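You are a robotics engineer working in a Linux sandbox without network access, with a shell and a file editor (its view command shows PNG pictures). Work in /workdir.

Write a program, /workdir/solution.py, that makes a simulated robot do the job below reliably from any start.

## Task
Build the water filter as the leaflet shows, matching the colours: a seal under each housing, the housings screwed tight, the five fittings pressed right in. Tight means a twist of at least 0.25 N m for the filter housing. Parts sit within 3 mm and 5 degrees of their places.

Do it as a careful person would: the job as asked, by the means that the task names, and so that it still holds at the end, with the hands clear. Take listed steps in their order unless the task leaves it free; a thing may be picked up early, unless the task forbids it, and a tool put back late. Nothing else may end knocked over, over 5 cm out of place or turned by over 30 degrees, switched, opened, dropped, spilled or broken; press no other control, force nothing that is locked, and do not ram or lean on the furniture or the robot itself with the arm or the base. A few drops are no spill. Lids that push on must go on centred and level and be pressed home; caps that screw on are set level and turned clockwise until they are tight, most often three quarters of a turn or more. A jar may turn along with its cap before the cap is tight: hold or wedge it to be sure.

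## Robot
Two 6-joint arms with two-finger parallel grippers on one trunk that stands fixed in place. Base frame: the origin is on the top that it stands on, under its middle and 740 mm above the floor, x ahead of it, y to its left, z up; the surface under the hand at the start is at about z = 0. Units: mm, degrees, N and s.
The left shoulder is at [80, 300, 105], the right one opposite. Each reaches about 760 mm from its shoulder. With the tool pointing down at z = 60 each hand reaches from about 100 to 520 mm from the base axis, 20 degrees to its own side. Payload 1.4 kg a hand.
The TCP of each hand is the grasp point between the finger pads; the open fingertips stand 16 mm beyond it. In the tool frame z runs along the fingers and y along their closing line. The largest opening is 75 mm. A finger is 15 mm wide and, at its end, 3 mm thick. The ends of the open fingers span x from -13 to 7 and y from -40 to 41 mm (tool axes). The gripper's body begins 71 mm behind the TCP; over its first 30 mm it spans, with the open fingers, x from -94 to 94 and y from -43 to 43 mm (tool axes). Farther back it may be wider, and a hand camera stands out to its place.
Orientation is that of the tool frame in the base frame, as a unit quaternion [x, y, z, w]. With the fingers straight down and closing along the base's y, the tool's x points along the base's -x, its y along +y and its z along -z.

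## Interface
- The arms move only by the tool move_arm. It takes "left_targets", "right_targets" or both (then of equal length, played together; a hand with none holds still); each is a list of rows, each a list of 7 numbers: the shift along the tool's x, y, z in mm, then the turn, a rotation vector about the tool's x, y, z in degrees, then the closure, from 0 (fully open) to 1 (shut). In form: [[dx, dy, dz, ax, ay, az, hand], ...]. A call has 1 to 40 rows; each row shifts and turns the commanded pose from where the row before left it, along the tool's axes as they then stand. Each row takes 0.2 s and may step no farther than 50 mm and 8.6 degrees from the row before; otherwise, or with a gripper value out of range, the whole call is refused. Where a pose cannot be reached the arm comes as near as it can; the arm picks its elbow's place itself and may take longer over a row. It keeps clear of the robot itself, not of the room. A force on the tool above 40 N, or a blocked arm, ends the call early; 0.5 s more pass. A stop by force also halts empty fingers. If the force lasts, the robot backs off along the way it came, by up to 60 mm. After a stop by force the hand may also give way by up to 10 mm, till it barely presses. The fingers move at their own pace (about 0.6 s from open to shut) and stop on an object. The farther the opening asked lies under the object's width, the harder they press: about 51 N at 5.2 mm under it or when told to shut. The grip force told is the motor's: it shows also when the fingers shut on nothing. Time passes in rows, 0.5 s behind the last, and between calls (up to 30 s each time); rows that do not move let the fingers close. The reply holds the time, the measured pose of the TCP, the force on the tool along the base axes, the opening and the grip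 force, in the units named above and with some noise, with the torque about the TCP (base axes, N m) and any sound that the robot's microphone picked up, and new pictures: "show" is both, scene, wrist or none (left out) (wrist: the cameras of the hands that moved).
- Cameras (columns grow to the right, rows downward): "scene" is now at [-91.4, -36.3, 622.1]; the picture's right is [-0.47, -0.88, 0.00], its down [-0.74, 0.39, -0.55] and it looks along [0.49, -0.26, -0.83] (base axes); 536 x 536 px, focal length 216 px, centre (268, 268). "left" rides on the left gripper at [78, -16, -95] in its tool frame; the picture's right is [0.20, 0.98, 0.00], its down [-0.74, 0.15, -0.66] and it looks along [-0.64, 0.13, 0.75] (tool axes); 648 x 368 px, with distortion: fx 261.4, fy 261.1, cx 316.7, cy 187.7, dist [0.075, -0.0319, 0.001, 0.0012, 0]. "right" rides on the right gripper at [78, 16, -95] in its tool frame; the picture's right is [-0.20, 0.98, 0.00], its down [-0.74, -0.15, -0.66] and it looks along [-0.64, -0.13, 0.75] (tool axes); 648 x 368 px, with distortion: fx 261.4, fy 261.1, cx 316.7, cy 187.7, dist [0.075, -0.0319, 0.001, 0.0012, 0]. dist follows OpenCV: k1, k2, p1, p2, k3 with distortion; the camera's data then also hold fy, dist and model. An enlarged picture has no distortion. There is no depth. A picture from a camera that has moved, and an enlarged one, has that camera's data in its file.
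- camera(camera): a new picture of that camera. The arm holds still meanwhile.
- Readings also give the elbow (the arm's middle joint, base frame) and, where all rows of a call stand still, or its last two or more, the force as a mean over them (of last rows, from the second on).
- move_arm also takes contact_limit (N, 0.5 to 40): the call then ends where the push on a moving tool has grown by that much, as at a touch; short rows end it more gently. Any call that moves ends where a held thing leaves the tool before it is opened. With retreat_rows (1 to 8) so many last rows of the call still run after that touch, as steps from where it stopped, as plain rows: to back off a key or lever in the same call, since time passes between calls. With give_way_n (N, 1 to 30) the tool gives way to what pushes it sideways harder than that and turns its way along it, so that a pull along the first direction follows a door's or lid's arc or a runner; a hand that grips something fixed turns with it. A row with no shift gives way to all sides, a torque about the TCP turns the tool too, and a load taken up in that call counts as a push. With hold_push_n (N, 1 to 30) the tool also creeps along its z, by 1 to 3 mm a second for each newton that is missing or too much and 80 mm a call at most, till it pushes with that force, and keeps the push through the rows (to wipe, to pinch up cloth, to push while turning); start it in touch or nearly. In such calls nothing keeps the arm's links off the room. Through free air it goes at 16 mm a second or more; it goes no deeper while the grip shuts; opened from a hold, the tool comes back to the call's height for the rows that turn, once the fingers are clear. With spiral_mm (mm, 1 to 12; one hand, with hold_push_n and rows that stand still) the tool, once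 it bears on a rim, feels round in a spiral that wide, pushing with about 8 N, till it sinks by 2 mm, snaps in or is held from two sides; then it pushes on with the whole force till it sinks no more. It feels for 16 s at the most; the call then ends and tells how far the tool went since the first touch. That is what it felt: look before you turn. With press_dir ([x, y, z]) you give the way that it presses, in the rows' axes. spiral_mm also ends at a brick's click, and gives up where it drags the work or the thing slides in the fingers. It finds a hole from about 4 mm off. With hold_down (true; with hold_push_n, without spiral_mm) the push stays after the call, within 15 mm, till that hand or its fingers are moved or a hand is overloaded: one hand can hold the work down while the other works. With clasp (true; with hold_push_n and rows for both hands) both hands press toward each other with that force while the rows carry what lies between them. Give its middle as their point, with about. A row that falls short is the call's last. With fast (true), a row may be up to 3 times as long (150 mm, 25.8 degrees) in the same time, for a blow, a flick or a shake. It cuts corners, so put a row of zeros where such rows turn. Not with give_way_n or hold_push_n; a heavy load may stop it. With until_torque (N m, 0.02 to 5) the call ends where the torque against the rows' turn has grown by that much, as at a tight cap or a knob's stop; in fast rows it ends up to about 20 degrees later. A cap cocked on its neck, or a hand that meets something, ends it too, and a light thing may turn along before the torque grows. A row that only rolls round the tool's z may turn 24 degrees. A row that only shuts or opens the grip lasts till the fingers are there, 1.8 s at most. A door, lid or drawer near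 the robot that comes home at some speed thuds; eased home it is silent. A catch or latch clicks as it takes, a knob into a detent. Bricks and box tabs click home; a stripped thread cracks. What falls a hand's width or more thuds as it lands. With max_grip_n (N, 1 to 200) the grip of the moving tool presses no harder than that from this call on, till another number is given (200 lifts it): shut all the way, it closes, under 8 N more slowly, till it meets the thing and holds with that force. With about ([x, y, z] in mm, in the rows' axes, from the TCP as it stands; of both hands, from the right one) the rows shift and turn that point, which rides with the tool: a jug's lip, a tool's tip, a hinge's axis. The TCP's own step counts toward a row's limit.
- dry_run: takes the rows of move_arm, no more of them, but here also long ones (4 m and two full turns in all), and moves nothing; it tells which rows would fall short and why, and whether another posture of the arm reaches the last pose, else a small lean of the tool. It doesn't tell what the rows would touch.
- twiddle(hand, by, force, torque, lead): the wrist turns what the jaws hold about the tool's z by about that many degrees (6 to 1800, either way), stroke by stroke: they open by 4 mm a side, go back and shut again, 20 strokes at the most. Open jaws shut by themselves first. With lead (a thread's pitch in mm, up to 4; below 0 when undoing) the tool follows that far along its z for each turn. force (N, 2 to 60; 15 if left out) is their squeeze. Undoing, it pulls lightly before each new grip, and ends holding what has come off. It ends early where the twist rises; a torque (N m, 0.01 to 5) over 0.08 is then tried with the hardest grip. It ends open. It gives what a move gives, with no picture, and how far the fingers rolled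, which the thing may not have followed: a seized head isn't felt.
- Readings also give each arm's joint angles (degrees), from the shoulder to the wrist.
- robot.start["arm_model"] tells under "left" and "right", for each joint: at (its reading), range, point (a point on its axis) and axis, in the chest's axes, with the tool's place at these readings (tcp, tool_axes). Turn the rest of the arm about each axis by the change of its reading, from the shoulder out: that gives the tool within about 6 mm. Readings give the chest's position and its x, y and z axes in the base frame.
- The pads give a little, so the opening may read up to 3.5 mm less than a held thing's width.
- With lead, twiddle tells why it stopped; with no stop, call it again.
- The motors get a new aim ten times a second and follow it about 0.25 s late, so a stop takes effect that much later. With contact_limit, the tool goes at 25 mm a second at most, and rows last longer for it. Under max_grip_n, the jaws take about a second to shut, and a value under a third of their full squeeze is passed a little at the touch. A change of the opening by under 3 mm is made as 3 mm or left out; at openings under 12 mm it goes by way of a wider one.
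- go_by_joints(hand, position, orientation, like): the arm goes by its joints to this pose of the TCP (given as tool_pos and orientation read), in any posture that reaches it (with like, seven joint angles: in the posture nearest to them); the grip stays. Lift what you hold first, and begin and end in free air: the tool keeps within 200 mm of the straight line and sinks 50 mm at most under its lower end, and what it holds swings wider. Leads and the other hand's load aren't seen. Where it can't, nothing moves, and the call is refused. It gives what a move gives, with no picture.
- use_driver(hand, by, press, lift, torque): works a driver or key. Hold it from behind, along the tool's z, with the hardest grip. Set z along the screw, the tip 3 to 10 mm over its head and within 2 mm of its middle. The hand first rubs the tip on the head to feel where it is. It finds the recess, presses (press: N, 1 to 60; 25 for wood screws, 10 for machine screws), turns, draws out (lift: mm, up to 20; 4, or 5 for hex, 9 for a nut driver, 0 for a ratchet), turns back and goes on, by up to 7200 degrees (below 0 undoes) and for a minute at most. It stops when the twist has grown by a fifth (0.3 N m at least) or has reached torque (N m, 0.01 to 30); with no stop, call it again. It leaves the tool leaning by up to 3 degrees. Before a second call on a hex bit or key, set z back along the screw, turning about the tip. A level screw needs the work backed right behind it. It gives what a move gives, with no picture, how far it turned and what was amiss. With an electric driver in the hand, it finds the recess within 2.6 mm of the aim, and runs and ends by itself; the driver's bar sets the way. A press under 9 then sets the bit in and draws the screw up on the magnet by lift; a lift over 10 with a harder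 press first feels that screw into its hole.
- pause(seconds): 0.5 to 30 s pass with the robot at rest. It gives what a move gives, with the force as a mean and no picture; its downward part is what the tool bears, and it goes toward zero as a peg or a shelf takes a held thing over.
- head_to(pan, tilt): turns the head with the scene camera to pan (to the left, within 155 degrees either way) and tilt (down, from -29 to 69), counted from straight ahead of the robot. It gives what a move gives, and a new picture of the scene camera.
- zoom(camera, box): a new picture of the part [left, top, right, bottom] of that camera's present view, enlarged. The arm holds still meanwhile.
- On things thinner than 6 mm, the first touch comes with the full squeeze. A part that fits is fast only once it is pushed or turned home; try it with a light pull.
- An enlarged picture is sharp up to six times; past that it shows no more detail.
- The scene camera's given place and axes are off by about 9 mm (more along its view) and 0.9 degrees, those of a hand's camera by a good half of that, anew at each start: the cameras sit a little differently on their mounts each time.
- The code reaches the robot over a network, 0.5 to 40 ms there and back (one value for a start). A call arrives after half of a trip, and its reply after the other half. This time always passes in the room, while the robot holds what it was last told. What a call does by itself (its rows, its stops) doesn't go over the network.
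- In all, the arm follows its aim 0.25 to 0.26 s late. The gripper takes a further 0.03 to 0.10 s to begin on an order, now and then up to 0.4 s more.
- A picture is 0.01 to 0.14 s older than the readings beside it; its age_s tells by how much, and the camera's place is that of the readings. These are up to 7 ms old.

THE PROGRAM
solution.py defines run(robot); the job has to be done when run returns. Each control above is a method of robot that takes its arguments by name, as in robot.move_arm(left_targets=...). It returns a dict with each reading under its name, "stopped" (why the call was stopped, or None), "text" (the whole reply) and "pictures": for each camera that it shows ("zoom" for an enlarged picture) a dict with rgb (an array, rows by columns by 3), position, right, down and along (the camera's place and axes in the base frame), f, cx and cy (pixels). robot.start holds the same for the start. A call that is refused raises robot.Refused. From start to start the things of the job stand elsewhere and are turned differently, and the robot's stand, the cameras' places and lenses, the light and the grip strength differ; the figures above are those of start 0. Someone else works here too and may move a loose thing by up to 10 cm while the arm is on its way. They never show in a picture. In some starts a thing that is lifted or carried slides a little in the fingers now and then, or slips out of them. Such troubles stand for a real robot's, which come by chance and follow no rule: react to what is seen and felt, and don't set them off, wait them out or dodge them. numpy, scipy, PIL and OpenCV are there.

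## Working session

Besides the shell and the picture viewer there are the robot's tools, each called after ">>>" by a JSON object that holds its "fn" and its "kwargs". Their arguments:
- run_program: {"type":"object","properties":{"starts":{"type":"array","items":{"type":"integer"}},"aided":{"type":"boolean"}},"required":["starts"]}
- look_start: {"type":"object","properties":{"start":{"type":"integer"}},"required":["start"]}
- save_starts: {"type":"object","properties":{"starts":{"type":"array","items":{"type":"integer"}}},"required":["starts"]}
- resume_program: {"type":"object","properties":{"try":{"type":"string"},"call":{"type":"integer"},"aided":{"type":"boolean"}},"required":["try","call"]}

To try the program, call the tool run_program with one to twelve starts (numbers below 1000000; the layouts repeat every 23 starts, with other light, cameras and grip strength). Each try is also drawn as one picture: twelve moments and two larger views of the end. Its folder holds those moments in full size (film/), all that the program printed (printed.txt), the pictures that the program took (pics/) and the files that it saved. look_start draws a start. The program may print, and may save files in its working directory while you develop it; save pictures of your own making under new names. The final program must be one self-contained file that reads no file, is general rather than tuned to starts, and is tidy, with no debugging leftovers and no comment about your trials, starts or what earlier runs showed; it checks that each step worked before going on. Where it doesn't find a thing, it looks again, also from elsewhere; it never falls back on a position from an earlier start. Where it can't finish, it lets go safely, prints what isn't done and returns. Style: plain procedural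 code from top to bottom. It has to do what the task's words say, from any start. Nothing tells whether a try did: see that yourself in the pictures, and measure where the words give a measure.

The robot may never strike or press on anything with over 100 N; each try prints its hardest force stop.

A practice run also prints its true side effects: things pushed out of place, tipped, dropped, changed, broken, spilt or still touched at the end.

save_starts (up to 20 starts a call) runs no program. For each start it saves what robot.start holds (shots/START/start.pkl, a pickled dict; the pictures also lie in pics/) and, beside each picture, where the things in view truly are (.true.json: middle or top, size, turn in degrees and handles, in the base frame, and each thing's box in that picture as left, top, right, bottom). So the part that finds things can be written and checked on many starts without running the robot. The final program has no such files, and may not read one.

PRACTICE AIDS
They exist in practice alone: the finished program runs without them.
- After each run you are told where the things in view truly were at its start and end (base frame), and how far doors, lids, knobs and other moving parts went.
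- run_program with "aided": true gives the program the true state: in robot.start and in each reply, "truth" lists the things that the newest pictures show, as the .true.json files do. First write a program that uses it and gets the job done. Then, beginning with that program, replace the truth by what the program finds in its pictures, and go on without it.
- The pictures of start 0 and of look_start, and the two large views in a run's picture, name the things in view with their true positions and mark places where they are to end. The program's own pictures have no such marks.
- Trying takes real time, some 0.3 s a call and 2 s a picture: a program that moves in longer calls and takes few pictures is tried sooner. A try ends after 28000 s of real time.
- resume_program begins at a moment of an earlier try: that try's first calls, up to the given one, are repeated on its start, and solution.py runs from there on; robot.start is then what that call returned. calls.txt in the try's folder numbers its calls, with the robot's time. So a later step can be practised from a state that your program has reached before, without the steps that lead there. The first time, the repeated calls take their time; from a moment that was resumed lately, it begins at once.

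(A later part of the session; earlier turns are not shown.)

View /tmp/a.png

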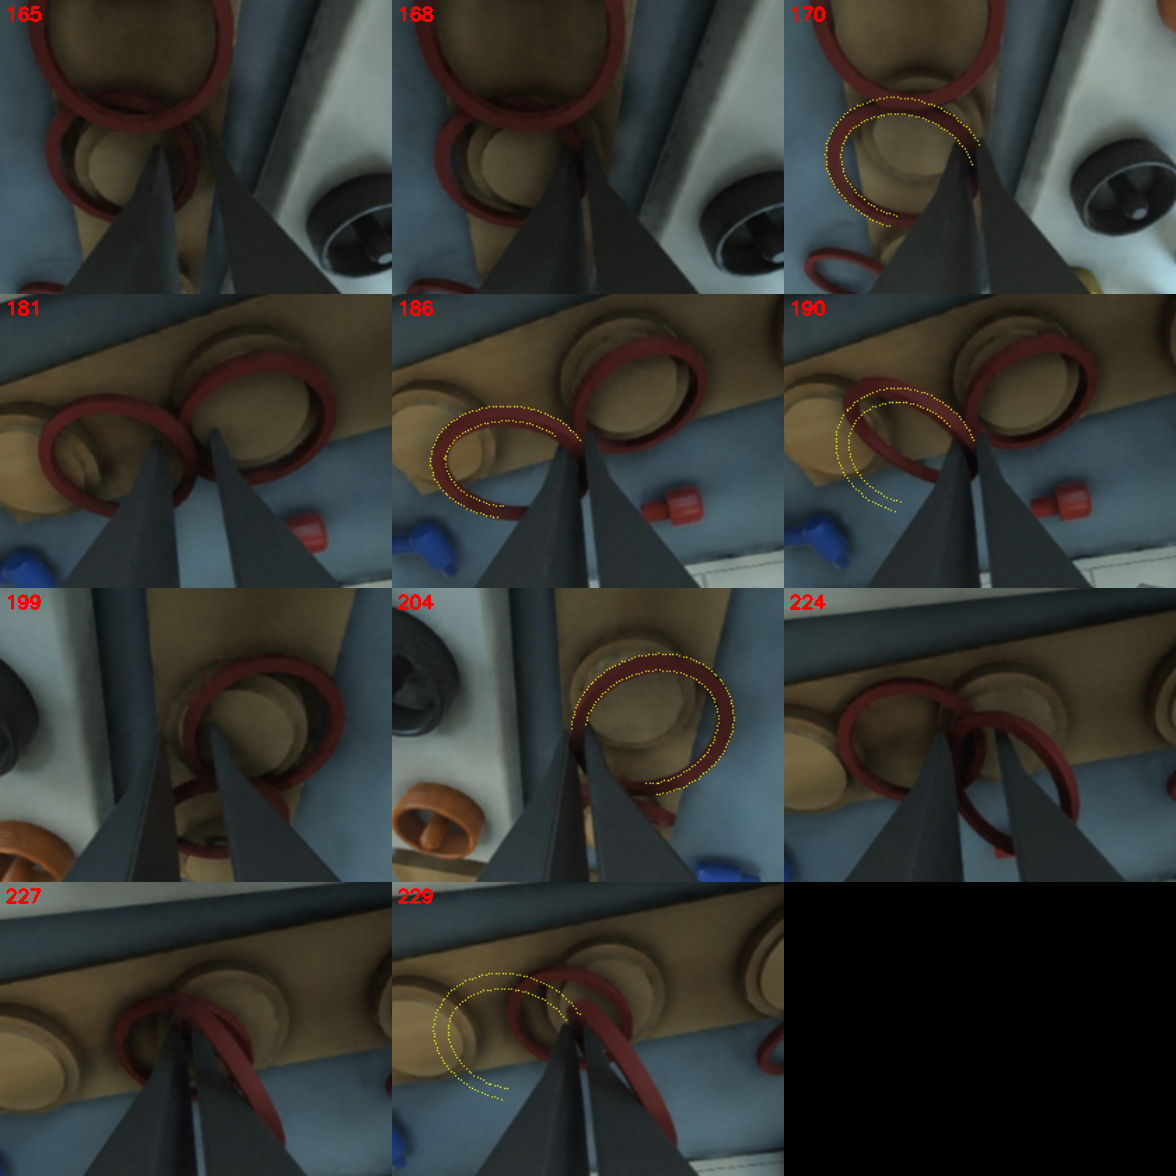

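```bash
cd /workdir && wc -l src/*.py && cat src/b_shapes.py src/f_motion.py
```

```text
  164 src/a_geometry.py
  177 src/b_shapes.py
  218 src/c_vision.py
   87 src/d_body.py
  123 src/e_paths.py
  204 src/f_motion.py
  156 src/g_survey.py
   69 src/h_calibrate.py
  181 src/i_grasps.py
  150 src/j_search.py
  113 src/k_handling.py
  207 src/l_mounting.py
   64 src/z_run.py
 1913 total


# ---------------------------------------------------------------- the things of the job

# Colours as log(R/G), log(B/G) and a range of log brightness, all counted from the table's.
TINTS = {'table': (0, 0, -.62, .6), 'white': (.17, -.15, -.3, 2), 'black': (.1, -.05, -4, -.7),
         'red': (.85, -.17, -2, 2), 'orange': (.68, -.74, -2, 2), 'yellow': (.24, -.86, -2, 2),
         'wood': (.39, -.49, -2, 2), 'green': (-.42, -.55, -2, 2), 'blue': (-.27, .36, -2, 2),
         'clear': (-.16, .17, -.5, 2)}
COLOURS = list(TINTS) + ['brass', 'chrome', 'hole']
LOOKS_LIKE = {'brass': dict(wood=1, yellow=1, orange=1), 'clear': dict(blue=1), 'blue': dict(clear=.4),
              'yellow': dict(wood=.5), 'orange': dict(wood=.5), 'chrome': dict.fromkeys(TINTS, 1),
              'hole': dict(wood=1, black=1)}
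MATCH = np.array([[LOOKS_LIKE.get(colour, {}).get(tint, tint == colour) for tint in TINTS] for colour in COLOURS], 'f')


def quads(rings, colour):
    faces = np.stack([rings[:-1, :-1], rings[:-1, 1:], rings[1:, 1:], rings[1:, :-1]], 2).reshape(-1, 4, 3)
    return faces, np.full(len(faces), COLOURS.index(colour))


def lathe(profile, colour, T=np.eye(4), sides=24):
    r, z = np.array(profile, float).T[..., None]
    a = np.linspace(0, 2 * np.pi, sides + 1)
    return quads(apply(T, np.stack([r * np.cos(a), r * np.sin(a), z + 0 * a], -1)), colour)


def block(low, high, colour):
    square = [(1, 0), (1, 1), (0, 1), (0, 0), (1, 0)]
    rings = np.array([[(.5, .5, 0)] * 5, [(*s, 0) for s in square], [(*s, 1) for s in square], [(.5, .5, 1)] * 5])
    return quads(low + rings * np.subtract(high, low), colour)


def tube(path, radius, colour):
    """A pipe along a path in the y-z plane."""
    steps = unit(np.diff(path, axis=0))
    side = np.cross(unit(np.r_[steps[:1], steps[1:] + steps[:-1], steps[-1:]]), [1, 0, 0])
    a = np.linspace(0, 2 * np.pi, 17)[:, None]
    rings = path[:, None] + radius * (np.cos(a) * [1, 0, 0] + np.sin(a) * side[:, None])
    return quads(np.r_[0 * rings[:1] + path[0], rings, 0 * rings[:1] + path[-1]], colour)


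def mesh(*pieces):
    """Faces with their normals and colours, and the edges between them."""
    faces, colour = (np.concatenate(x) for x in zip(*pieces))
    area = np.cross(faces[:, 2] - faces[:, 0], faces[:, 3] - faces[:, 1]) / 2
    normal = unit(area)
    corners, waiting, shared = np.round(faces * 50 + .123).astype(int), {}, []
    for face in range(len(faces)):
        for k in range(4):
            a, b = corners[face, k].tobytes(), corners[face, (k + 1) % 4].tobytes()
            if a != b and (b, a) in waiting:
                shared.append((face, k, waiting.pop((b, a))))
            else:
                waiting[a, b] = face
    one, k, other = np.array(shared).T
    return dict(faces=faces, normal=normal, area=size(area), colour=colour, rough=.3, one=one, other=other,
                start=faces[one, k], end=faces[one, (k + 1) % 4],
                crease=((normal[one] * normal[other]).sum(1) < .65) | (colour[one] != colour[other]))


def can(radius, z0, z1, T=np.eye(4)):
    """A cylinder as an obstacle: its pose and half sizes."""
    return T @ shift(0, 0, (z0 + z1) / 2), np.array([radius, (z1 - z0) / 2])


def box(low, high):
    return shift(*np.add(low, high) / 2), np.subtract(high, low) / 2


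def stem(radius):
    return [(0, 0), (radius - .8, 0), (radius, .8), (radius, 15)]


def across(width, heights, depths, spins=(0,), aside=0, spare=15, leans=range(-120, 121, 10), cost=0):
    """Grips across a thing's axis, which lies that deep beyond the TCP: tool pose, width, opening and cost."""
    return [(turn(2, spin * DEG) @ shift(0, aside, height) @ turn(1, (180 + lean) * DEG) @ shift(0, 0, -depth),
             width, min(width + spare, 75), cost + .06 * depth)
            for spin in spins for height in heights for depth in depths for lean in leans]


def shape(pieces, solids, keys, anchor, least, grain, rests, grips=(), is_round=True):
    """A kind of thing. Its z axis points up when it is mounted, from its lowest point.

    It is sought as a patch of a key colour, of at least that area, round its anchor, in steps of grain.
    rests are the ways it can lie, as (tilt, spin) in degrees.
    """
    m = mesh(*pieces)
    points = np.concatenate([m['start'] + k / 6 * (m['end'] - m['start']) for k in range(7)])
    poses = [turn(1, tilt * DEG) @ turn(2, spin * DEG) for tilt, spin in rests]
    m.update(solids=solids, keys=[COLOURS.index(key) for key in keys.split()], anchor=np.array(anchor, float),
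             least=least, grain=grain, grips=grips, round=is_round, centre=np.array([0, 0, points[:, 2].max() / 2]),
             reach=size(np.ptp(points, axis=0)) / 2, dots=points[np.unique(points // 12, axis=0, return_index=True)[1]],
             fine=points[np.unique(points // 4, axis=0, return_index=True)[1]],
             rests=[raised(T, -apply(T, points)[:, 2].min()) for T in poses])
    return m


def cartridge(colour):
    profile = [(5.6, 0), (18.1, 0), (18.1, 8), (17.6, 8.1), (17.6, 86.9), (18.1, 87), (18.1, 95), (5.6, 95), (5.6, 0)]
    return shape([lathe(profile, colour, sides=32)], [can(18, 0, 95)], colour, (0, 0, 60), 600, 5, [(0, 0), (90, 0)],
                 across(36, (50,), (0,), spare=20) + across(36, (66, 82), (0,), spare=20, cost=.3))


NECKS = {colour: shift(87 * (k - 1), 30.5, 0) for k, colour in enumerate(['yellow', 'black', 'orange'])}
SOCKETS = {name: (shift(54 * (k - 2), -45.45, 0), colour, bore) for k, (name, colour, bore) in enumerate(
    [('elbow', 'blue', 5.05), ('gauge', 'black', 4.65), ('bung', 'red', 6.), ('knob', 'green', 3.75), ('spout', 'chrome', 6.9)])}
DECK, NECK_TOP, SPIGOT_TOP, SOCKET_TOP, RACK_TOP = 30., 44.8, 53., 47.8, 24.
RACK_HOLES = [(-83.5, -29.7, 7.), (-30, 25, 4.), (15, -29.5, 4.7), (50, 25, 6.3), (95, -29.5, 5.3)]
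NOZZLE = shift(0, 0, 31) @ turn(0, 90 * DEG)
BEND = np.linspace(0, np.pi / 2, 7)
SWAN = np.r_[[(0, 0, 34)], np.c_[0 * BEND, 27 * np.cos(BEND) - 27, 104.3 + 27 * np.sin(BEND)],
             np.c_[0 * BEND, -43.3 - 17 * np.sin(BEND), 114.3 + 17 * np.cos(BEND)], [(0, -60.3, 99)]]

SHAPES = {
    'base': shape(
        [lathe([(19.5, DECK), (22.7, DECK), (22.7, NECK_TOP), (19.5, NECK_TOP), (19.5, DECK)], colour, T, 32)
         for colour, T in NECKS.items()]
        + [lathe([(4.95, DECK), (4.95, 50), (3, SPIGOT_TOP), (0, SPIGOT_TOP)], colour, T, 16) for colour, T in NECKS.items()]
        + [lathe([(11.45, DECK), (11.45, SOCKET_TOP), (bore, SOCKET_TOP), (bore, DECK)], colour, T)
           for T, colour, bore in SOCKETS.values()],
        [box((-135, -68, 0), (135, 68, DECK))] + [can(22.7, 0, NECK_TOP, T) for T in NECKS.values()]
        + [can(5, 0, SPIGOT_TOP, T) for T in NECKS.values()] + [can(11.5, 0, SOCKET_TOP, T) for T, _, _ in SOCKETS.values()],
        'red', (0, -45.45, 42), 150, 3.5, [], is_round=False),
    'rack': shape(
        [block((-112, -47.3, 0), (112, 47.3, RACK_TOP), 'wood')]
        + [lathe([(r + more, 0), (r * more, 0)], colour, shift(x, y, RACK_TOP), 16)
           for x, y, r in RACK_HOLES[1:] for more, colour in ((1, 'wood'), (0, 'hole'))],
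        [box((-112, -47.3, 0), (112, 47.3, RACK_TOP))], 'wood', (0, 0, RACK_TOP), 7000, 11, [(0, 0)], is_round=False),
    'board': shape([block((-120, -33, 0), (120, 33, 5), 'wood')],
                   [box((-120, -33, 0), (120, 33, 5))] + [can(26, 0, 16, shift(x, 0, 0)) for x in (-87, 0, 87)],
                   'wood', (0, 0, 5), 3000, 11, [(0, 0)], is_round=False),
    'seal': shape(
        [lathe([(26.3 + 2.5 * np.sin(a), 2.5 - 2.6 * np.cos(a)) for a in np.arange(.5, 9) * np.pi / 4], 'red', sides=32)], [can(29, 0, 5)],
        'red', (0, 0, 5), 150, 2.2, [(0, 0)],
        [grip for lean in range(-30, 31, 10) for aside in (26, -26) for grip in across(
            4.7, (2 + abs(lean) / 8.5,), (16,), aside=aside, spare=13, leans=(lean,), cost=abs(lean) / 2.5 - 1)]),
    'yellow': cartridge('yellow'), 'black': cartridge('black'), 'orange': cartridge('orange'),
    'housing': shape(
        [lathe([(24.1, 14), (24.1, 0), (28.4, 0), (28.4, 14), (27.8, 14.1)], 'blue', sides=32),
         lathe([(27.8, 14.1), (27.8, 92)], 'clear', sides=32),
         lathe([(27.8, 92), (27.8, 103), (24.7, 106), (0, 106)], 'blue', sides=32),
         lathe([(0, 92), (24.1, 92), (24.1, 14)], 'clear', sides=32)],
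        [can(28.3, 0, 106)], 'blue', (0, 0, 99), 350, 6, [(0, 0), (90, 0), (180, 0)],
        across(56, (50, 70), (0,), spare=19) + across(56, (36, 90), (0,), spare=19, cost=.5)),
    'elbow': shape(
        [lathe(stem(4.75) + [(8.9, 15), (8.9, 36.6), (5.9, 41), (0, 41)], 'blue'),
         lathe([(6.3, 0), (6.3, 23.2), (5.4, 24.2), (0, 24.2)], 'blue', NOZZLE)],
        [can(4.75, 0, 15), can(9, 15, 41), can(6.3, 0, 24.2, NOZZLE)], 'blue', (0, 0, 29), 120, 2.5, [(90, 0), (90, 180)],
        across(33, (31,), (6, 10, 12.5), (0,), -7.6) + across(33, (31,), (6, 10, 12.5), (180,), 7.6)
        + across(18, (28,), (2, 8), (90, 270)), False),
    'gauge': shape(
        [lathe(stem(4.25) + [(6, 15), (6, 21)], 'brass'), lathe([(6, 21), (17, 21), (17, 37), (15.3, 37)], 'black', sides=32),
         lathe([(15.3, 37), (0, 37)], 'white', sides=32)],
        [can(5, 0, 21), can(17, 21, 37)], 'black white', (0, 0, 27), 100, 2.5, [(90, 0), (58, 0), (180, 0), (0, 0)],
        across(34, (29, 32), (3, 8, 11))),
    'bung': shape(
        [lathe(stem(5.45) + [(10, 15), (10, 29.5), (7.5, 32), (0, 32)], 'red')],
        [can(5.5, 0, 15), can(10.3, 15, 32)], 'red', (0, 0, 22), 100, 2.5, [(90, 0), (72, 0), (180, 0), (0, 0)],
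        across(20.5, (22, 25), (6, 10, 12.5))),
    'knob': shape(
        [lathe(stem(3.3), 'brass'), lathe([(3.3, 15), (8.9, 15), (8.9, 21), (0, 21)], 'green'),
         lathe([(0, 21), (15, 21), (15, 34.3), (12.1, 38), (0, 38)], 'green', sides=6)],
        [can(3.3, 0, 15), can(9, 15, 21), can(15, 21, 38)], 'green', (0, 0, 29), 150, 3,
        [(90, 30), (90, 0), (60, 0), (60, 30), (180, 0)],
        across(28, (28,), (3, 7, 11))),
    'spout': shape(
        [lathe(stem(6.5) + [(10, 15), (10, 31), (6.8, 34), (0, 34)], 'chrome'), tube(SWAN, 4.7, 'chrome')],
        [can(6.5, 0, 15), can(10, 15, 34), can(5, 34, 115), box((-5, -65, 118), (5, -5, 136)), can(5, 99, 125, shift(0, -60, 0))],
        '', (0, 0, 25), 100, 3, [(90, 0), (90, 180)],
        across(20, (26,), (8,), range(0, 360, 15), spare=22, leans=range(-90, 91, 10))
        + [grip for height in (48, 70, 92)
           for grip in across(9.4, (height,), (3,), range(0, 360, 15), spare=26, leans=range(-60, 91, 15), cost=height / 30)], False),
}
SHAPES['base']['rests'] = [np.eye(4)]
SHAPES['housing']['rough'] = .5
SHAPES['spout']['centre'] = np.array([0, 0, 25.])


# ---------------------------------------------------------------- moving the soft arms

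FRICTION = np.radians([.3, .6, .5, .65, .45, .4])  # how far each joint stays behind its aim
STIFFNESS = np.array([80, 80, 80, 10, 10, 10.])  # N m for each radian
# How the true joints differ from their readings: offset, bending under load and play; then the camera's own error.
MODEL = np.r_[np.zeros(6), np.radians([0, .06, .08, .45, .7, .7, -.1, -.05, 0, 0, -.04, -.04]), np.zeros(6)]
MODEL_SPREAD = np.r_[np.radians([2] * 6 + [.01, .08, .1, .3, .3, .4] + [.08] * 6), 3, 3, 3, np.radians([.4] * 3)]


def pose_of(reply, hand):
    T = shift(*reply[hand + '_tool_pos'])
    T[:3, :3] = Rotation.from_quat(reply[hand + '_orientation']).as_matrix()
    return T


def misreading(hand, q, way, model):
    return model[..., :6] + model[..., 6:12] * gravity_load(hand, q) + model[..., 12:18] * way


def take_readings(reply):
    for hand, arm in now.arms.items():
        if hand + '_tool_pos' in reply:
            read = inverse(hand, pose_of(reply, hand))[0]
            arm.went = np.where(abs(read - arm.read) > .2 * DEG, arm.way, arm.went)
            arm.read, arm.q = read, read + misreading(hand, read, arm.went, arm.model)
            arm.tool, arm.opening = forward(hand, arm.q), reply[hand + '_opening']
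            arm.force, arm.torque = np.array(reply[hand + '_ft_force']), np.array(reply[hand + '_wrist_torque'])


def order(name, **args):
    reply = getattr(now.robot, name)(**args)
    now.log.append((name, args, {k: v for k, v in reply.items() if k != 'pictures'}))  #dbg
    take_readings(reply)
    return reply


def wake(robot):
    vars(now).update(robot=robot, arms={}, things=[], hints=[], fields=[], wall=-900, stale=False)
    now.log, now.notes = [], []  #dbg
    for hand in SIDE:
        T = pose_of(robot.start, hand)
        pictures = robot.start['pictures']
        raw = pictures[hand] if hand in pictures else robot.camera(camera=hand)['pictures'][hand]
        q, eye = inverse(hand, T)[0], inv(T) @ camera_pose(raw)
        now.arms[hand] = SimpleNamespace(read=q, aim=q, sag=np.zeros(6), way=np.zeros(6), went=np.zeros(6), closure=0.,
                                         model=MODEL, told_eye=eye, eye=eye, held=None, in_hand=None, lost=False)
    take_readings(robot.start)


def rows_for(hand, aims, pace):
    """Rows that take the commanded pose through the aims, about pace mm at a time, starting and ending gently."""
    fine = [now.arms[hand].aim]
    for aim in aims:
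        fine += list(between(fine[-1], aim, pace))
    fine = np.array(fine)
    steps = np.unique(np.r_[np.arange(len(fine)), np.array([.35, len(fine) - 1.35])[:2 * (pace > 15)]])
    poses = forward(hand, np.stack([np.interp(steps, np.arange(len(fine)), joint) for joint in fine.T], -1))
    rows = []
    for a, b in zip(poses, poses[1:]):
        step = untwist(inv(a) @ b)
        count = int(max(size(step[:3]) / 48, size(step[3:]) / (8.3 * DEG))) + 1
        for k in range(count):
            rows.append([*step[:3] @ twist(step * k / count)[:3, :3] / count, *step[3:] / DEG / count])
    return rows


def send(hand, rows, **options):
    """Plays rows and gives the reply. After a stop the commanded poses are no longer known and are taken from the readings."""
    closure = now.arms[hand].closure
    for k in range(0, len(rows), 40):
        reply = order('move_arm', **{hand + '_targets': [[*map(float, row), closure] for row in rows[k:k + 40]]}, **options)
        if reply['stopped'] or 'out of reach' in reply['text']:
            print('STOP', len(now.log), reply['text'][-400:-150] if not reply['stopped'] else '', now.arms[hand].force, (now.arms[hand].aim - now.arms[hand].read) / DEG)  #dbg
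            for arm in now.arms.values():
                arm.aim, arm.lost = arm.read, True
            require(False, f"the {hand} arm was {(reply['stopped'] or 'out of reach').split(';')[0]}")
    return reply


def resync(hand):
    """Gives the arm, in free air, a commanded pose that is known exactly."""
    arm = now.arms[hand]
    T = forward(hand, arm.read)
    try:
        order('go_by_joints', hand=hand, position=T[:3, 3].tolist(), orientation=Rotation.from_matrix(T[:3, :3]).as_quat().tolist())
    except now.robot.Refused:
        return
    arm.aim, arm.sag, arm.lost = inverse(hand, T)[0], np.zeros(6), False


def drive(hand, postures, pace=40, press=0, still=1, **options):
    """Takes the true arm through the postures, with its sag and friction allowed for, pushing down with press newtons."""
    arm, aims = now.arms[hand], []
    point = (0, 0, 16) if arm.held is None else arm.in_hand[:3, 3]
    for before, q, force in zip([arm.q, *postures], postures, np.broadcast_to(press, len(postures))):
        arm.way = np.where(abs(q - before) > .12 * DEG, np.sign(q - before), arm.way)
        push = -force * jacobian(hand, q, apply(forward(hand, q), point))[:, 2] / STIFFNESS
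        aim = q - misreading(hand, q, arm.way, arm.model) + arm.sag + FRICTION * arm.way + push
        aims.append(np.clip(aim, LOW - DEG, HIGH + DEG))
    rows = rows_for(hand, aims, pace) + [[0] * 6] * still
    arm.aim = aims[-1]
    return send(hand, rows, **options)


def short_of(hand, goal):
    return size(now.arms[hand].tool[:3, 3] - goal[:3, 3])


def learn_sag(hand, q, gain):
    """Adds what the arm is short of q to its allowance for sag; False where it is held up by something."""
    arm = now.arms[hand]
    free = short_of(hand, forward(hand, q)) < 9 and size(arm.force) < 9
    if free:
        arm.sag = np.clip(arm.sag + gain * (q - arm.q), -1.2 * DEG, 1.2 * DEG)
    return free


def pinpoint(hand, goal, onward, point, tolerance):
    """Brings a point of the tool closely to its place, with each joint last moving as it will on the way onward."""
    arm = now.arms[hand]
    q, further = inverse(hand, np.array([goal, onward]))[0]
    way = np.where(abs(further - q) > .15 * DEG, np.sign(further - q), np.where(arm.way, arm.way, 1))
    run_up = q - way * np.radians([.8, .8, .8, 1.2, 1.2, 1.2]) - (further - q) * 6 / size(onward[:3, 3] - goal[:3, 3])
    for _ in range(4):
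        drive(hand, [run_up, (run_up + q) / 2, q], 9, still=2)
        miss = size((apply(arm.tool, point) - apply(goal, point)) * [1, 1, .4])
        if not learn_sag(hand, q, .7) or miss < tolerance:
            break


def line(hand, goal):
    """The postures along a straight move of the tool."""
    start = now.arms[hand].tool
    move = untwist(inv(start) @ goal)
    count = int(max(size(move[:3]), size(move[3:]) * 200) / 6) + 1
    q, room = inverse(hand, start @ twist(np.linspace(0, 1, count + 1)[1:, None] * move))
    require(room.min() > -4 * DEG, 'a place is out of reach')
    return q


def carried(hand):
    """The balls of the hand as it is now, with points on what it holds."""
    arm = now.arms[hand]
    balls = hand_balls(hand, max(arm.opening, 75 * (1 - arm.closure)))
    if arm.held is None:
        return balls
    points = apply(arm.in_hand, SHAPES[arm.held.kind]['dots'])
    return np.r_[balls, np.c_[points, np.ones(len(points))]]


def grip(hand, opening, force=200):
    now.arms[hand].closure = float(np.clip(1 - opening / 75, 0, 1))
    send(hand, [[0] * 6], max_grip_n=force)


def withdraw(hand):
    """Goes gently back and up till the hand is in free air."""
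    arm = now.arms[hand]
    path = way_out(hand, arm.q, carried(hand), obstacles(hand))
    if len(path) > 1:
        drive(hand, path[1:], 12)
    if arm.lost:
        resync(hand)


def travel(hand, goal, opening=None):
    """Goes to a posture round all obstacles, with the other arm parked; the fingers change their opening once they are clear."""
    arm = now.arms[hand]
    if goal is not PARK:
        park(other_hand(hand))
    reopen = opening is not None and abs(opening - 75 * (1 - arm.closure)) > 2
    if arm.lost or reopen:
        withdraw(hand)
    if reopen:
        grip(hand, opening)
    arm.sag = arm.sag / 2
    path = route(hand, arm.q, goal, carried(hand), obstacles(hand))
    require(path is not None, 'there is no clear way')
    drive(hand, path)
    arm.lost = short_of(hand, forward(hand, goal)) > 14
    print('  travel', len(now.log), f'{short_of(hand, forward(hand, goal)):.1f}', arm.force) if short_of(hand, forward(hand, goal)) > 7 else 0  #dbg
    require(not arm.lost, f'the {hand} hand did not get to its place')


def park(hand):
    if size(now.arms[hand].q - PARK) > .15:
        travel(hand, PARK)


def look(hand):
    """A picture from the hand's camera, with the fingers entered as hiding what lies behind them."""
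    arm = now.arms[hand]
    raw = order('camera', camera=hand)['pictures'][hand]
    p = picture(raw)
    p['pose'] = arm.tool @ arm.eye
    faces = apply(inv(arm.eye), hand_faces(arm.opening))
    p['screens'].append(screen(p, faces))
    for uv in pixel(p, faces[faces[..., 2].min(1) > 5]):
        cv2.fillConvexPoly(p['known'], np.round(uv).astype(np.int32), 1)
    p['known'] &= p['label'] == COLOURS.index('black')
    now.notes.append(('look', hand, len(now.log), p['pose'], arm.eye, arm.opening, arm.held and arm.held.kind, arm.in_hand, dict(raw, rgb=0)))  #dbg
    return p
```

```bash
cd /workdir && cat src/k_handling.py src/z_run.py
```

```text
# ---------------------------------------------------------------- picking things up and laying them down

GRIP_FORCE = {'yellow': 30, 'black': 30, 'orange': 30, 'housing': 40}


def reach(plan):
    """Brings the open hand in front of the thing and looks at it from there; gives the tool's pose for the grip, if that still suits."""
    hand, thing, grasp = plan.hand, plan.thing, plan.grasp
    cost = rate_picks(hand, thing, thing.pose, [grasp])[:, 0]
    tool = spun(thing.kind, thing.pose)[cost.argmin()] @ grasp.tool
    travel(hand, inverse(hand, tool @ shift(*grasp.back))[0], grasp.opening)
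    if not resight(observe(hand, thing), thing) or now.stale:
        return None
    tools = spun(thing.kind, thing.pose) @ grasp.tool
    change = untwist(inv(tool) @ tools)
    again = rate_picks(hand, thing, thing.pose, [grasp])[:, 0]
    again[(size(change[:, :3]) > 12) | (size(change[:, 3:]) > 20 * DEG)] = np.inf
    return tools[again.argmin()] if again.min() < 1.3 * cost.min() + 4 else None


def pick(plan, tool):
    """Grips the thing, lifts it and checks that it came along."""
    hand, thing, grasp = plan.hand, plan.thing, plan.grasp
    arm = now.arms[hand]
    thing.trouble[hand] += 2
    pinpoint(hand, tool @ shift(*grasp.back * .8), tool, (0, 0, 0), 1.5)
    drive(hand, line(hand, tool), 8, still=2)
    if short_of(hand, tool) > 2.8 and learn_sag(hand, inverse(hand, tool)[0], .6):
        drive(hand, line(hand, tool), 8, still=2)
    print('  at', len(now.log), (inv(tool) @ arm.tool)[:3, 3], arm.force)  #dbg
    if short_of(hand, tool) > 7:
        print(f'Something is in the way to the {thing.kind}')
    elif thing.kind == 'seal':
        drive(hand, line(hand, raised(tool, -2.5)), 5, press=3.5, still=2)
        grip(hand, grasp.width)
    else:
        grip(hand, 0, GRIP_FORCE.get(thing.kind, 55))
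    print('  grip', len(now.log), arm.opening, grasp.width, (inv(tool) @ arm.tool)[:3, 3], arm.force)  #dbg
    if abs(arm.opening - grasp.width) > 7:
        grip(hand, grasp.opening)
        drive(hand, line(hand, tool @ shift(*grasp.back)), 12)
        require(False, f'the fingers missed the {thing.kind}')
    in_hand = twist(untwist(inv(arm.tool) @ tool) * [1, 0, 1, 0, 1, 0]) @ inv(grasp.tool)
    arm.held, arm.in_hand, arm.grasp, arm.source, arm.width, thing.pose = thing, in_hand, grasp, thing.pose, arm.opening, None
    drive(hand, line(hand, raised(tool, LIFT)), 10)
    p = observe(hand)
    if not p['held']:
        arm.held, thing.pose = None, arm.source
        resight(observe(hand, thing), thing)
        require(False, f'the {thing.kind} did not come along')
    thing.trouble[hand] -= 2


def check_hold(hand, p):
    """Notices a thing that has left the fingers."""
    arm = now.arms[hand]
    thing = arm.held
    if not p['held']:
        forget(thing, arm.tool[:3, 3] * [1, 1, 0])
        arm.held = None
        require(False, f'the {thing.kind} has slipped out')


def present_grasp(hand):
    arm = now.arms[hand]
    return SimpleNamespace(**dict(vars(arm.grasp), tool=inv(arm.in_hand), width=max(arm.opening, 4.7)))


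def let_go(hand):
    """Opens the fingers and backs off."""
    arm = now.arms[hand]
    thing = arm.held
    thing.pose, arm.held = arm.tool @ arm.in_hand, None
    grip(hand, min(max(arm.opening + 11, 16), 75))
    drive(hand, line(hand, arm.tool @ shift(*arm.grasp.back)), 10)
    return thing


def lay_down(hand, seat):
    """Lays the held thing where it can be gripped anew for its seat, or else where it came from."""
    arm = now.arms[hand]
    plan = plan_relay(arm.held, seat, [(hand, [present_grasp(hand)], np.zeros(1))], RELAY_COST + 2)
    place = plan.place if plan else arm.source
    print('  LAY', len(now.log), plan and f'{plan.cost:.1f}', place[:3, 3], place[:3, 2])  #dbg
    travel(hand, inverse(hand, raised(place, LIFT) @ inv(arm.in_hand))[0])
    check_hold(hand, observe(hand))
    drive(hand, line(hand, raised(place, -2) @ inv(arm.in_hand)), 7, still=2)
    thing = let_go(hand)
    thing.pose = place
    resight(observe(hand, thing), thing)


def fetch(kind, seat):
    """Picks up a loose thing of this kind, the one that is easiest to bring to the seat; gives the plan for it."""
    for _ in range(6):
        review(overview(picture(order('camera', camera='scene')['pictures']['scene'])))
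        if now.stale:
            rescan()
            search(3)
        if all(thing.seat for thing in things_of(kind)):
            search(12)
        loose = [thing for thing in things_of(kind) if not thing.seat]
        require(loose, f'no {kind} is to be found')
        plan = plan_fetch(loose, seat)
        require(plan, f'the {kind} cannot be reached')
        print('PLAN', len(now.log), kind, f'{plan.cost:.1f}', plan.hand, middle(plan.thing), 'relay' * (plan.place is not None), 'odd' * plan.grasp.odd, inv(plan.grasp.tool)[:3, 2], inv(plan.grasp.tool)[:3, 3], plan.grasp.back)  #dbg
        tool = reach(plan)
        if tool is not None:
            pick(plan, tool)
            return plan
    require(False, f'the {kind} does not keep still')


# ---------------------------------------------------------------- the job

def recover():
    """Gets both hands clear after a setback and finds out whether they still hold anything."""
    for hand, arm in now.arms.items():
        if size(arm.q - PARK) > .15:
            if arm.held:
                attempt(check_hold, hand, observe(hand))
            elif arm.closure == 1:
                attempt(grip, hand, min(arm.opening + 12, 75))
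            attempt(withdraw, hand)


def persist(step, seat, tries):
    for _ in range(tries):
        if attempt(step, seat):
            return
        recover()
    require(False, f'giving up on the {seat.kind}')


def plan_job():
    """The seats in the leaflet's order; of the necks, the one farthest from the arms comes first."""
    necks = sorted(NECKS, key=lambda colour: -min(size((now.base @ NECKS[colour])[:2, 3] - (60, y)) for y in (-300, 300)))
    now.seats = ([seat_for(kind or colour, colour) for kind in ('seal', None, 'housing') for colour in necks]
                 + [seat_for(kind, SOCKETS[kind][1]) for kind in ('bung', 'gauge', 'elbow', 'spout', 'knob')])


def build():
    while now.seats:
        seat = now.seats[0]
        if not seat.thing:
            persist(mount, seat, 8)
            checkpoint('mounted ' + seat.kind)  #dbg
        if seat.kind == 'housing':
            persist(tighten, seat, 3)
        elif not SHAPES[seat.kind]['round']:
            persist(align, seat, 3)
        now.seats.pop(0)
        checkpoint('done ' + seat.kind)  #dbg


def prepare():
    survey()
    calibrate()
    search(8)
    plan_job()
    checkpoint('prepared')  #dbg


def run(robot):
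    wake(robot)
    if attempt(prepare):
        attempt(build)
        for seat in now.seats:
            print(f'Not done: the {seat.kind} at the {seat.colour} seat')
    else:
        print('Not done: nothing has been built')
    if holder():
        attempt(lay_down, holder(), now.seats[0])
    for hand in SIDE:
        attempt(park, hand)
```

```bash
cd /workdir && cat src/l_mounting.py
```

```text
# ---------------------------------------------------------------- mounting things on the base

TIGHT = .34  # N m of twist beyond that of free turning
MISSES = np.mgrid[-4:4.1:.25, -4:4.1:.25, :1].reshape(3, -1).T  # where an opening may be, from where it appears to be
TURNING = dict(GRASPS, housing=np.array([
    SimpleNamespace(tool=G, width=width, opening=opening, cost=cost, back=np.zeros(3)) for height in (97, 88, 76)
    for G, width, opening, cost in across(56, (height,), (0,), spare=14, leans=range(-60, 61, 15), cost=(97 - height) / 20)]))


def seat_for(kind, colour):
    """A thing's place on the base, with heights counted from there.

    turned counts a housing's steps of ten degrees.
    It is brought in at rise, meets the rim unless it is centred to within play, is in once it is below inside,
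    and is lowered to short with the given pushes.
    """
    if kind in SOCKETS:
        pose, heights, pushes = SOCKETS[kind][0] @ shift(0, 0, SOCKET_TOP - 15), (24, 15, 12, 1.5, 1.1), (10, 17, 23, 28, 32, 35)
    else:
        pose = NECKS[colour] @ shift(0, 0, DECK)
        heights, pushes = {'seal': ((28, 15, 12.5, 9, 1.6), (0,)), 'housing': ((104, 15, 13.2, 10, 1.6), (4,))}.get(kind, ((32, 23, 12, 0, 2.4), (2,)))
    return SimpleNamespace(kind=kind, colour=colour, pose=pose, pushes=pushes, thing=None, snapped=False, turned=0,
                           **dict(zip(('rise', 'rim', 'inside', 'short', 'play'), heights)))


def offset_from(hand, seat):
    """Looks at the held thing over its seat; gives the seat's place and the thing's offset from it."""
    arm, p = now.arms[hand], observe(hand)
    require(p['held'], f'the {seat.kind} has slipped out')
    place = (p['base'] @ seat.pose)[:3, 3]
    print('  off', len(now.log), f"base {p['base score']:.2f}", place - (now.base @ seat.pose)[:3, 3], (arm.tool @ arm.in_hand)[:3, 3] - place, (arm.tool @ arm.in_hand)[:2, 2] / DEG, arm.force)  #dbg
    return place, (arm.tool @ arm.in_hand)[:3, 3] - place


def insert(hand, seat, spin):
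    """Lowers the held thing into its seat and pushes it home, trying other spots as long as it meets the rim."""
    arm, fitting = now.arms[hand], seat.kind in SOCKETS
    odds, aim = np.exp(-(size(MISSES) / 2.2) ** 2), np.zeros(3)
    catches = np.exp(-(size(MISSES[:, None] - MISSES) / seat.play) ** 4)

    def tool_at(height):
        facing = arm.tool @ arm.in_hand if SHAPES[seat.kind]['round'] else now.base @ seat.pose @ spin
        return shift(*place + aim + height * UP) @ turn(2, np.arctan2(facing[1, 0], facing[0, 0])) @ inv(arm.in_hand)

    planned = arm.in_hand
    place, off = offset_from(hand, seat)
    require(size(apply(arm.in_hand @ inv(planned), [(0, 0, 0), (0, 0, -60)]) - [(0, 0, 0), (0, 0, -60)]).max() < 9,
            f'the {seat.kind} has slid in the fingers')
    if seat.kind == 'housing':
        pinpoint(hand, tool_at(seat.rise), tool_at(seat.rise - 12), arm.in_hand[:3, 3], 2)
        drive(hand, line(hand, tool_at(78)), 8, still=2)
        require(short_of(hand, tool_at(78)) < 10, 'the housing has caught on the cartridge')
    for _ in range(12 if fitting else 4):
        drive(hand, line(hand, tool_at(seat.rim + 8)), 10, still=2)
        place, off = offset_from(hand, seat)
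        pinpoint(hand, tool_at(seat.rim + 4), tool_at(seat.rim - 6), arm.in_hand[:3, 3], seat.play * .6)
        path = line(hand, tool_at(seat.short - 1))
        drive(hand, path, 5, press=0 if fitting else np.r_[np.zeros(len(path) - 1), seat.pushes[0]], still=2)
        for push in seat.pushes:
            if fitting:
                seat.snapped = 'snap' in drive(hand, line(hand, tool_at(0))[-1:], 5, press=push, still=2)['text']
                print('  push', len(now.log), push, seat.snapped, arm.force)  #dbg
            if not seat.snapped:
                place, off = offset_from(hand, seat)
            if seat.snapped or off[2] > seat.inside:
                break
        if seat.snapped or off[2] < (1.5 if fitting else seat.inside):
            break
        ray = place + off - (arm.tool @ arm.eye)[:3, 3]
        odds *= 1 - .8 * np.exp(-(size(MISSES - off * [1, 1, 0]) / seat.play) ** 4)
        odds *= np.exp(-(size(MISSES + ray * [1, 1, 0] * np.clip(seat.rim - off[2], -2, 2) / ray[2]) / 4) ** 2)
        aim = MISSES[(catches @ odds).argmax()]
        print('  MISS', len(now.log), 'next', aim)  #dbg
    else:
        require(not fitting, f'the {seat.kind} does not go in')
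    if seat.pushes[0]:
        drive(hand, line(hand, tool_at(2 if fitting else off[2] + 1))[-1:], 12)


def measure(hand, thing, seat):
    """A thing's pose from its seat, as the hand's camera shows it from here or else from nearby; None if it is not there."""
    arm, play = now.arms[hand], .3 if seat.kind in SOCKETS else 1
    facing = levelled(inv(now.base) @ thing.pose)[:3, :3]
    for view in range(3):
        if view:
            choice = viewpoints(hand, middle(thing), 130 + SHAPES[thing.kind]['reach'], 260, 55 * DEG, 25)
            if not len(choice) or not attempt(travel, hand, choice[abs(size((choice - arm.q) * SWEEP) - 160).argmin()]):
                continue
        p = observe(hand, thing)
        T = p['base'] @ seat.pose
        T[:3, :3] = T[:3, :3] @ facing
        score, S = max((settle(thing.kind, raised(T, height), p, [4, 2.5, 1.5, 1], (play, play, 4, 1.5, 1.5, 20))
                        for height in (0, 6, 12)), key=lambda fit: fit[0])
        found = inv(p['base'] @ seat.pose) @ S
        now.notes.append(('fit', len(now.log), thing.kind, inv(p['pose']) @ S, score))  #dbg
        print('  measured', len(now.log), f"{score:.2f} base {p['base score']:.2f}", untwist(found) * [1, 1, 1, 57, 57, 57])  #dbg
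        if score > .4:
            thing.pose = now.base @ seat.pose @ shift(0, 0, found[2, 3]) @ turn(2, untwist(levelled(found))[5])
            return found
    return None


def holder():
    return next((hand for hand, arm in now.arms.items() if arm.held), None)


def mount(seat):
    """Brings a thing to its seat, by way of the table where it has to be gripped anew, and checks how it sits."""
    for _ in range(5):
        plan = None if holder() else fetch(seat.kind, seat)
        hand = holder()
        arm = now.arms[hand]
        cost = rate_seats(hand, arm.held, seat, [present_grasp(hand)])[:, 0]
        if cost.min() < (60 if plan is None or plan.place is None else 2):
            break
        lay_down(hand, seat)
    require(arm.held, f'the {seat.kind} cannot be brought to its place')
    spin = SPINS[cost.argmin()]
    print('SEAT', len(now.log), seat.kind, f'{cost.min():.1f}', cost.argmin() * 15)  #dbg
    checkpoint('held ' + seat.kind)  #dbg
    travel(hand, inverse(hand, raised(now.base @ seat.pose @ spin, seat.rise + 4) @ inv(arm.in_hand))[0])
    if not attempt(insert, hand, seat, spin) and not seat.snapped and observe(hand)['held']:
        drive(hand, line(hand, raised(arm.tool, max(5, seat.rise + seat.pose[2, 3] - (arm.tool @ arm.in_hand)[2, 3]))), 10)
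        require(False, f'the {seat.kind} has to be brought in anew')
    thing = let_go(hand)
    found = measure(hand, thing, seat)
    if not seat.snapped and (found is None or found[2, 3] > (13.3 if seat.kind == 'housing' else 3)):
        resight(observe(hand, thing), thing)
        require(False, f'the {seat.kind} does not sit right')
    thing.seat, seat.thing = seat, thing


def plan_stroke(thing, angles):
    """The hand and grasp that can best turn a seated thing, and through which of the angles."""
    grasps, best = TURNING[thing.kind], (np.inf,)
    for hand in hands():
        cost = rate_holds(hand, thing, thing.pose @ turn(2, angles), grasps, 0)
        for first in range(36 if thing.kind == 'housing' else 1):
            total = (np.maximum.accumulate(cost[first:])[1:] / 2 + [grasp.cost for grasp in grasps] + thing.trouble[hand]
                     + 2.5 * angles[-1] / (angles[first + 1:, None] - angles[first]))
            last, g = np.unravel_index(total.argmin(), total.shape)
            best = min(best, (total.min(), hand, grasps[g], angles[first:first + last + 2]), key=lambda plan: plan[0])
    require(len(best) > 1, f'the {thing.kind} cannot be turned')
    print('STROKE', len(now.log), f'{best[0]:.1f}', best[1], inv(best[2].tool)[:3, 2], inv(best[2].tool)[:3, 3], best[3][[0, -1]] / DEG)  #dbg
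    return best[1:]


def close_in(hand, thing, grasp, angles):
    """Brings the open fingers round a seated thing; gives the postures that turn it through the angles."""
    tools = thing.pose @ turn(2, angles) @ grasp.tool
    path = np.array(way_out(hand, inverse(hand, tools[0])[0], hand_balls(hand, grasp.opening), obstacles(hand)))
    was = now.base @ thing.seat.pose
    travel(hand, path[-1], grasp.opening)
    drive(hand, path[-1:], 8)
    correction = shift(*(observe(hand)['base'] @ thing.seat.pose - was)[:3, 3])
    require(size(correction[:3, 3]) < 9, 'the base has moved')
    drive(hand, inverse(hand, correction @ forward(hand, path[::-1]))[0], 9, still=2)
    return inverse(hand, correction @ tools)[0]


def tighten(seat):
    """Screws a housing down, stroke by stroke, till the twist rises, and checks that it has come down."""
    thing = seat.thing
    hand, grasp, angles = plan_stroke(thing, -10 * DEG * np.arange(61))
    arm, stroke = now.arms[hand], close_in(hand, thing, grasp, angles)
    felt, squeeze, limit, at = [.06] * 3, 26, seat.turned + 200, 0
    while felt[-1] < np.median(felt) + TIGHT and seat.turned < limit:
        if at == 0:
            grip(hand, 0, squeeze)
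            require(abs(arm.opening - grasp.width) < 6, 'the fingers missed the housing')
        some = stroke[at + 1:at + (4 if seat.turned < 75 else 2)]
        drive(hand, some, 15, press=squeeze / 6, max_grip_n=squeeze)
        at, seat.turned = at + len(some), seat.turned + len(some)
        felt.append(arm.torque[2])
        print('  turn', len(now.log), seat.turned, (inv(forward(hand, some[-1])) @ arm.tool)[:3, 3], arm.force, (arm.torque * 100).round(), arm.opening)  #dbg
        if felt[-1] > np.median(felt) + TIGHT / 2:
            squeeze = min(squeeze + 10, 56)
        if at == len(stroke) - 1 and felt[-1] < np.median(felt) + TIGHT:
            drive(hand, some[-1:], 15, still=0)
            grip(hand, grasp.opening)
            drive(hand, stroke[::-1], 28, still=2)
            at = 0
    drive(hand, stroke[at:at + 1], 15, still=0)
    grip(hand, grasp.opening)
    withdraw(hand)
    found = measure(hand, thing, seat)
    require(seat.turned < limit and (found is None or found[2, 3] < 8), 'the housing is not tight')


def align(seat):
    """Turns a fitting in its socket till it points as the leaflet shows."""
    thing = seat.thing
    for _ in range(7):
        angle = -untwist(inv(now.base @ seat.pose) @ thing.pose)[5]
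        if abs(angle) < 2.2 * DEG:
            return
        hand, grasp, angles = plan_stroke(thing, np.linspace(0, angle, 2 + int(abs(angle) / (10 * DEG))))
        stroke = close_in(hand, thing, grasp, angles)
        grip(hand, 0, 40)
        drive(hand, stroke, 8, press=1, still=2)
        thing.pose = thing.pose @ turn(2, angles[-1])
        grip(hand, grasp.opening)
        withdraw(hand)
        require(measure(hand, thing, seat) is not None, f'the {thing.kind} is not to be seen')
    require(False, f'the {thing.kind} does not point the right way')
```

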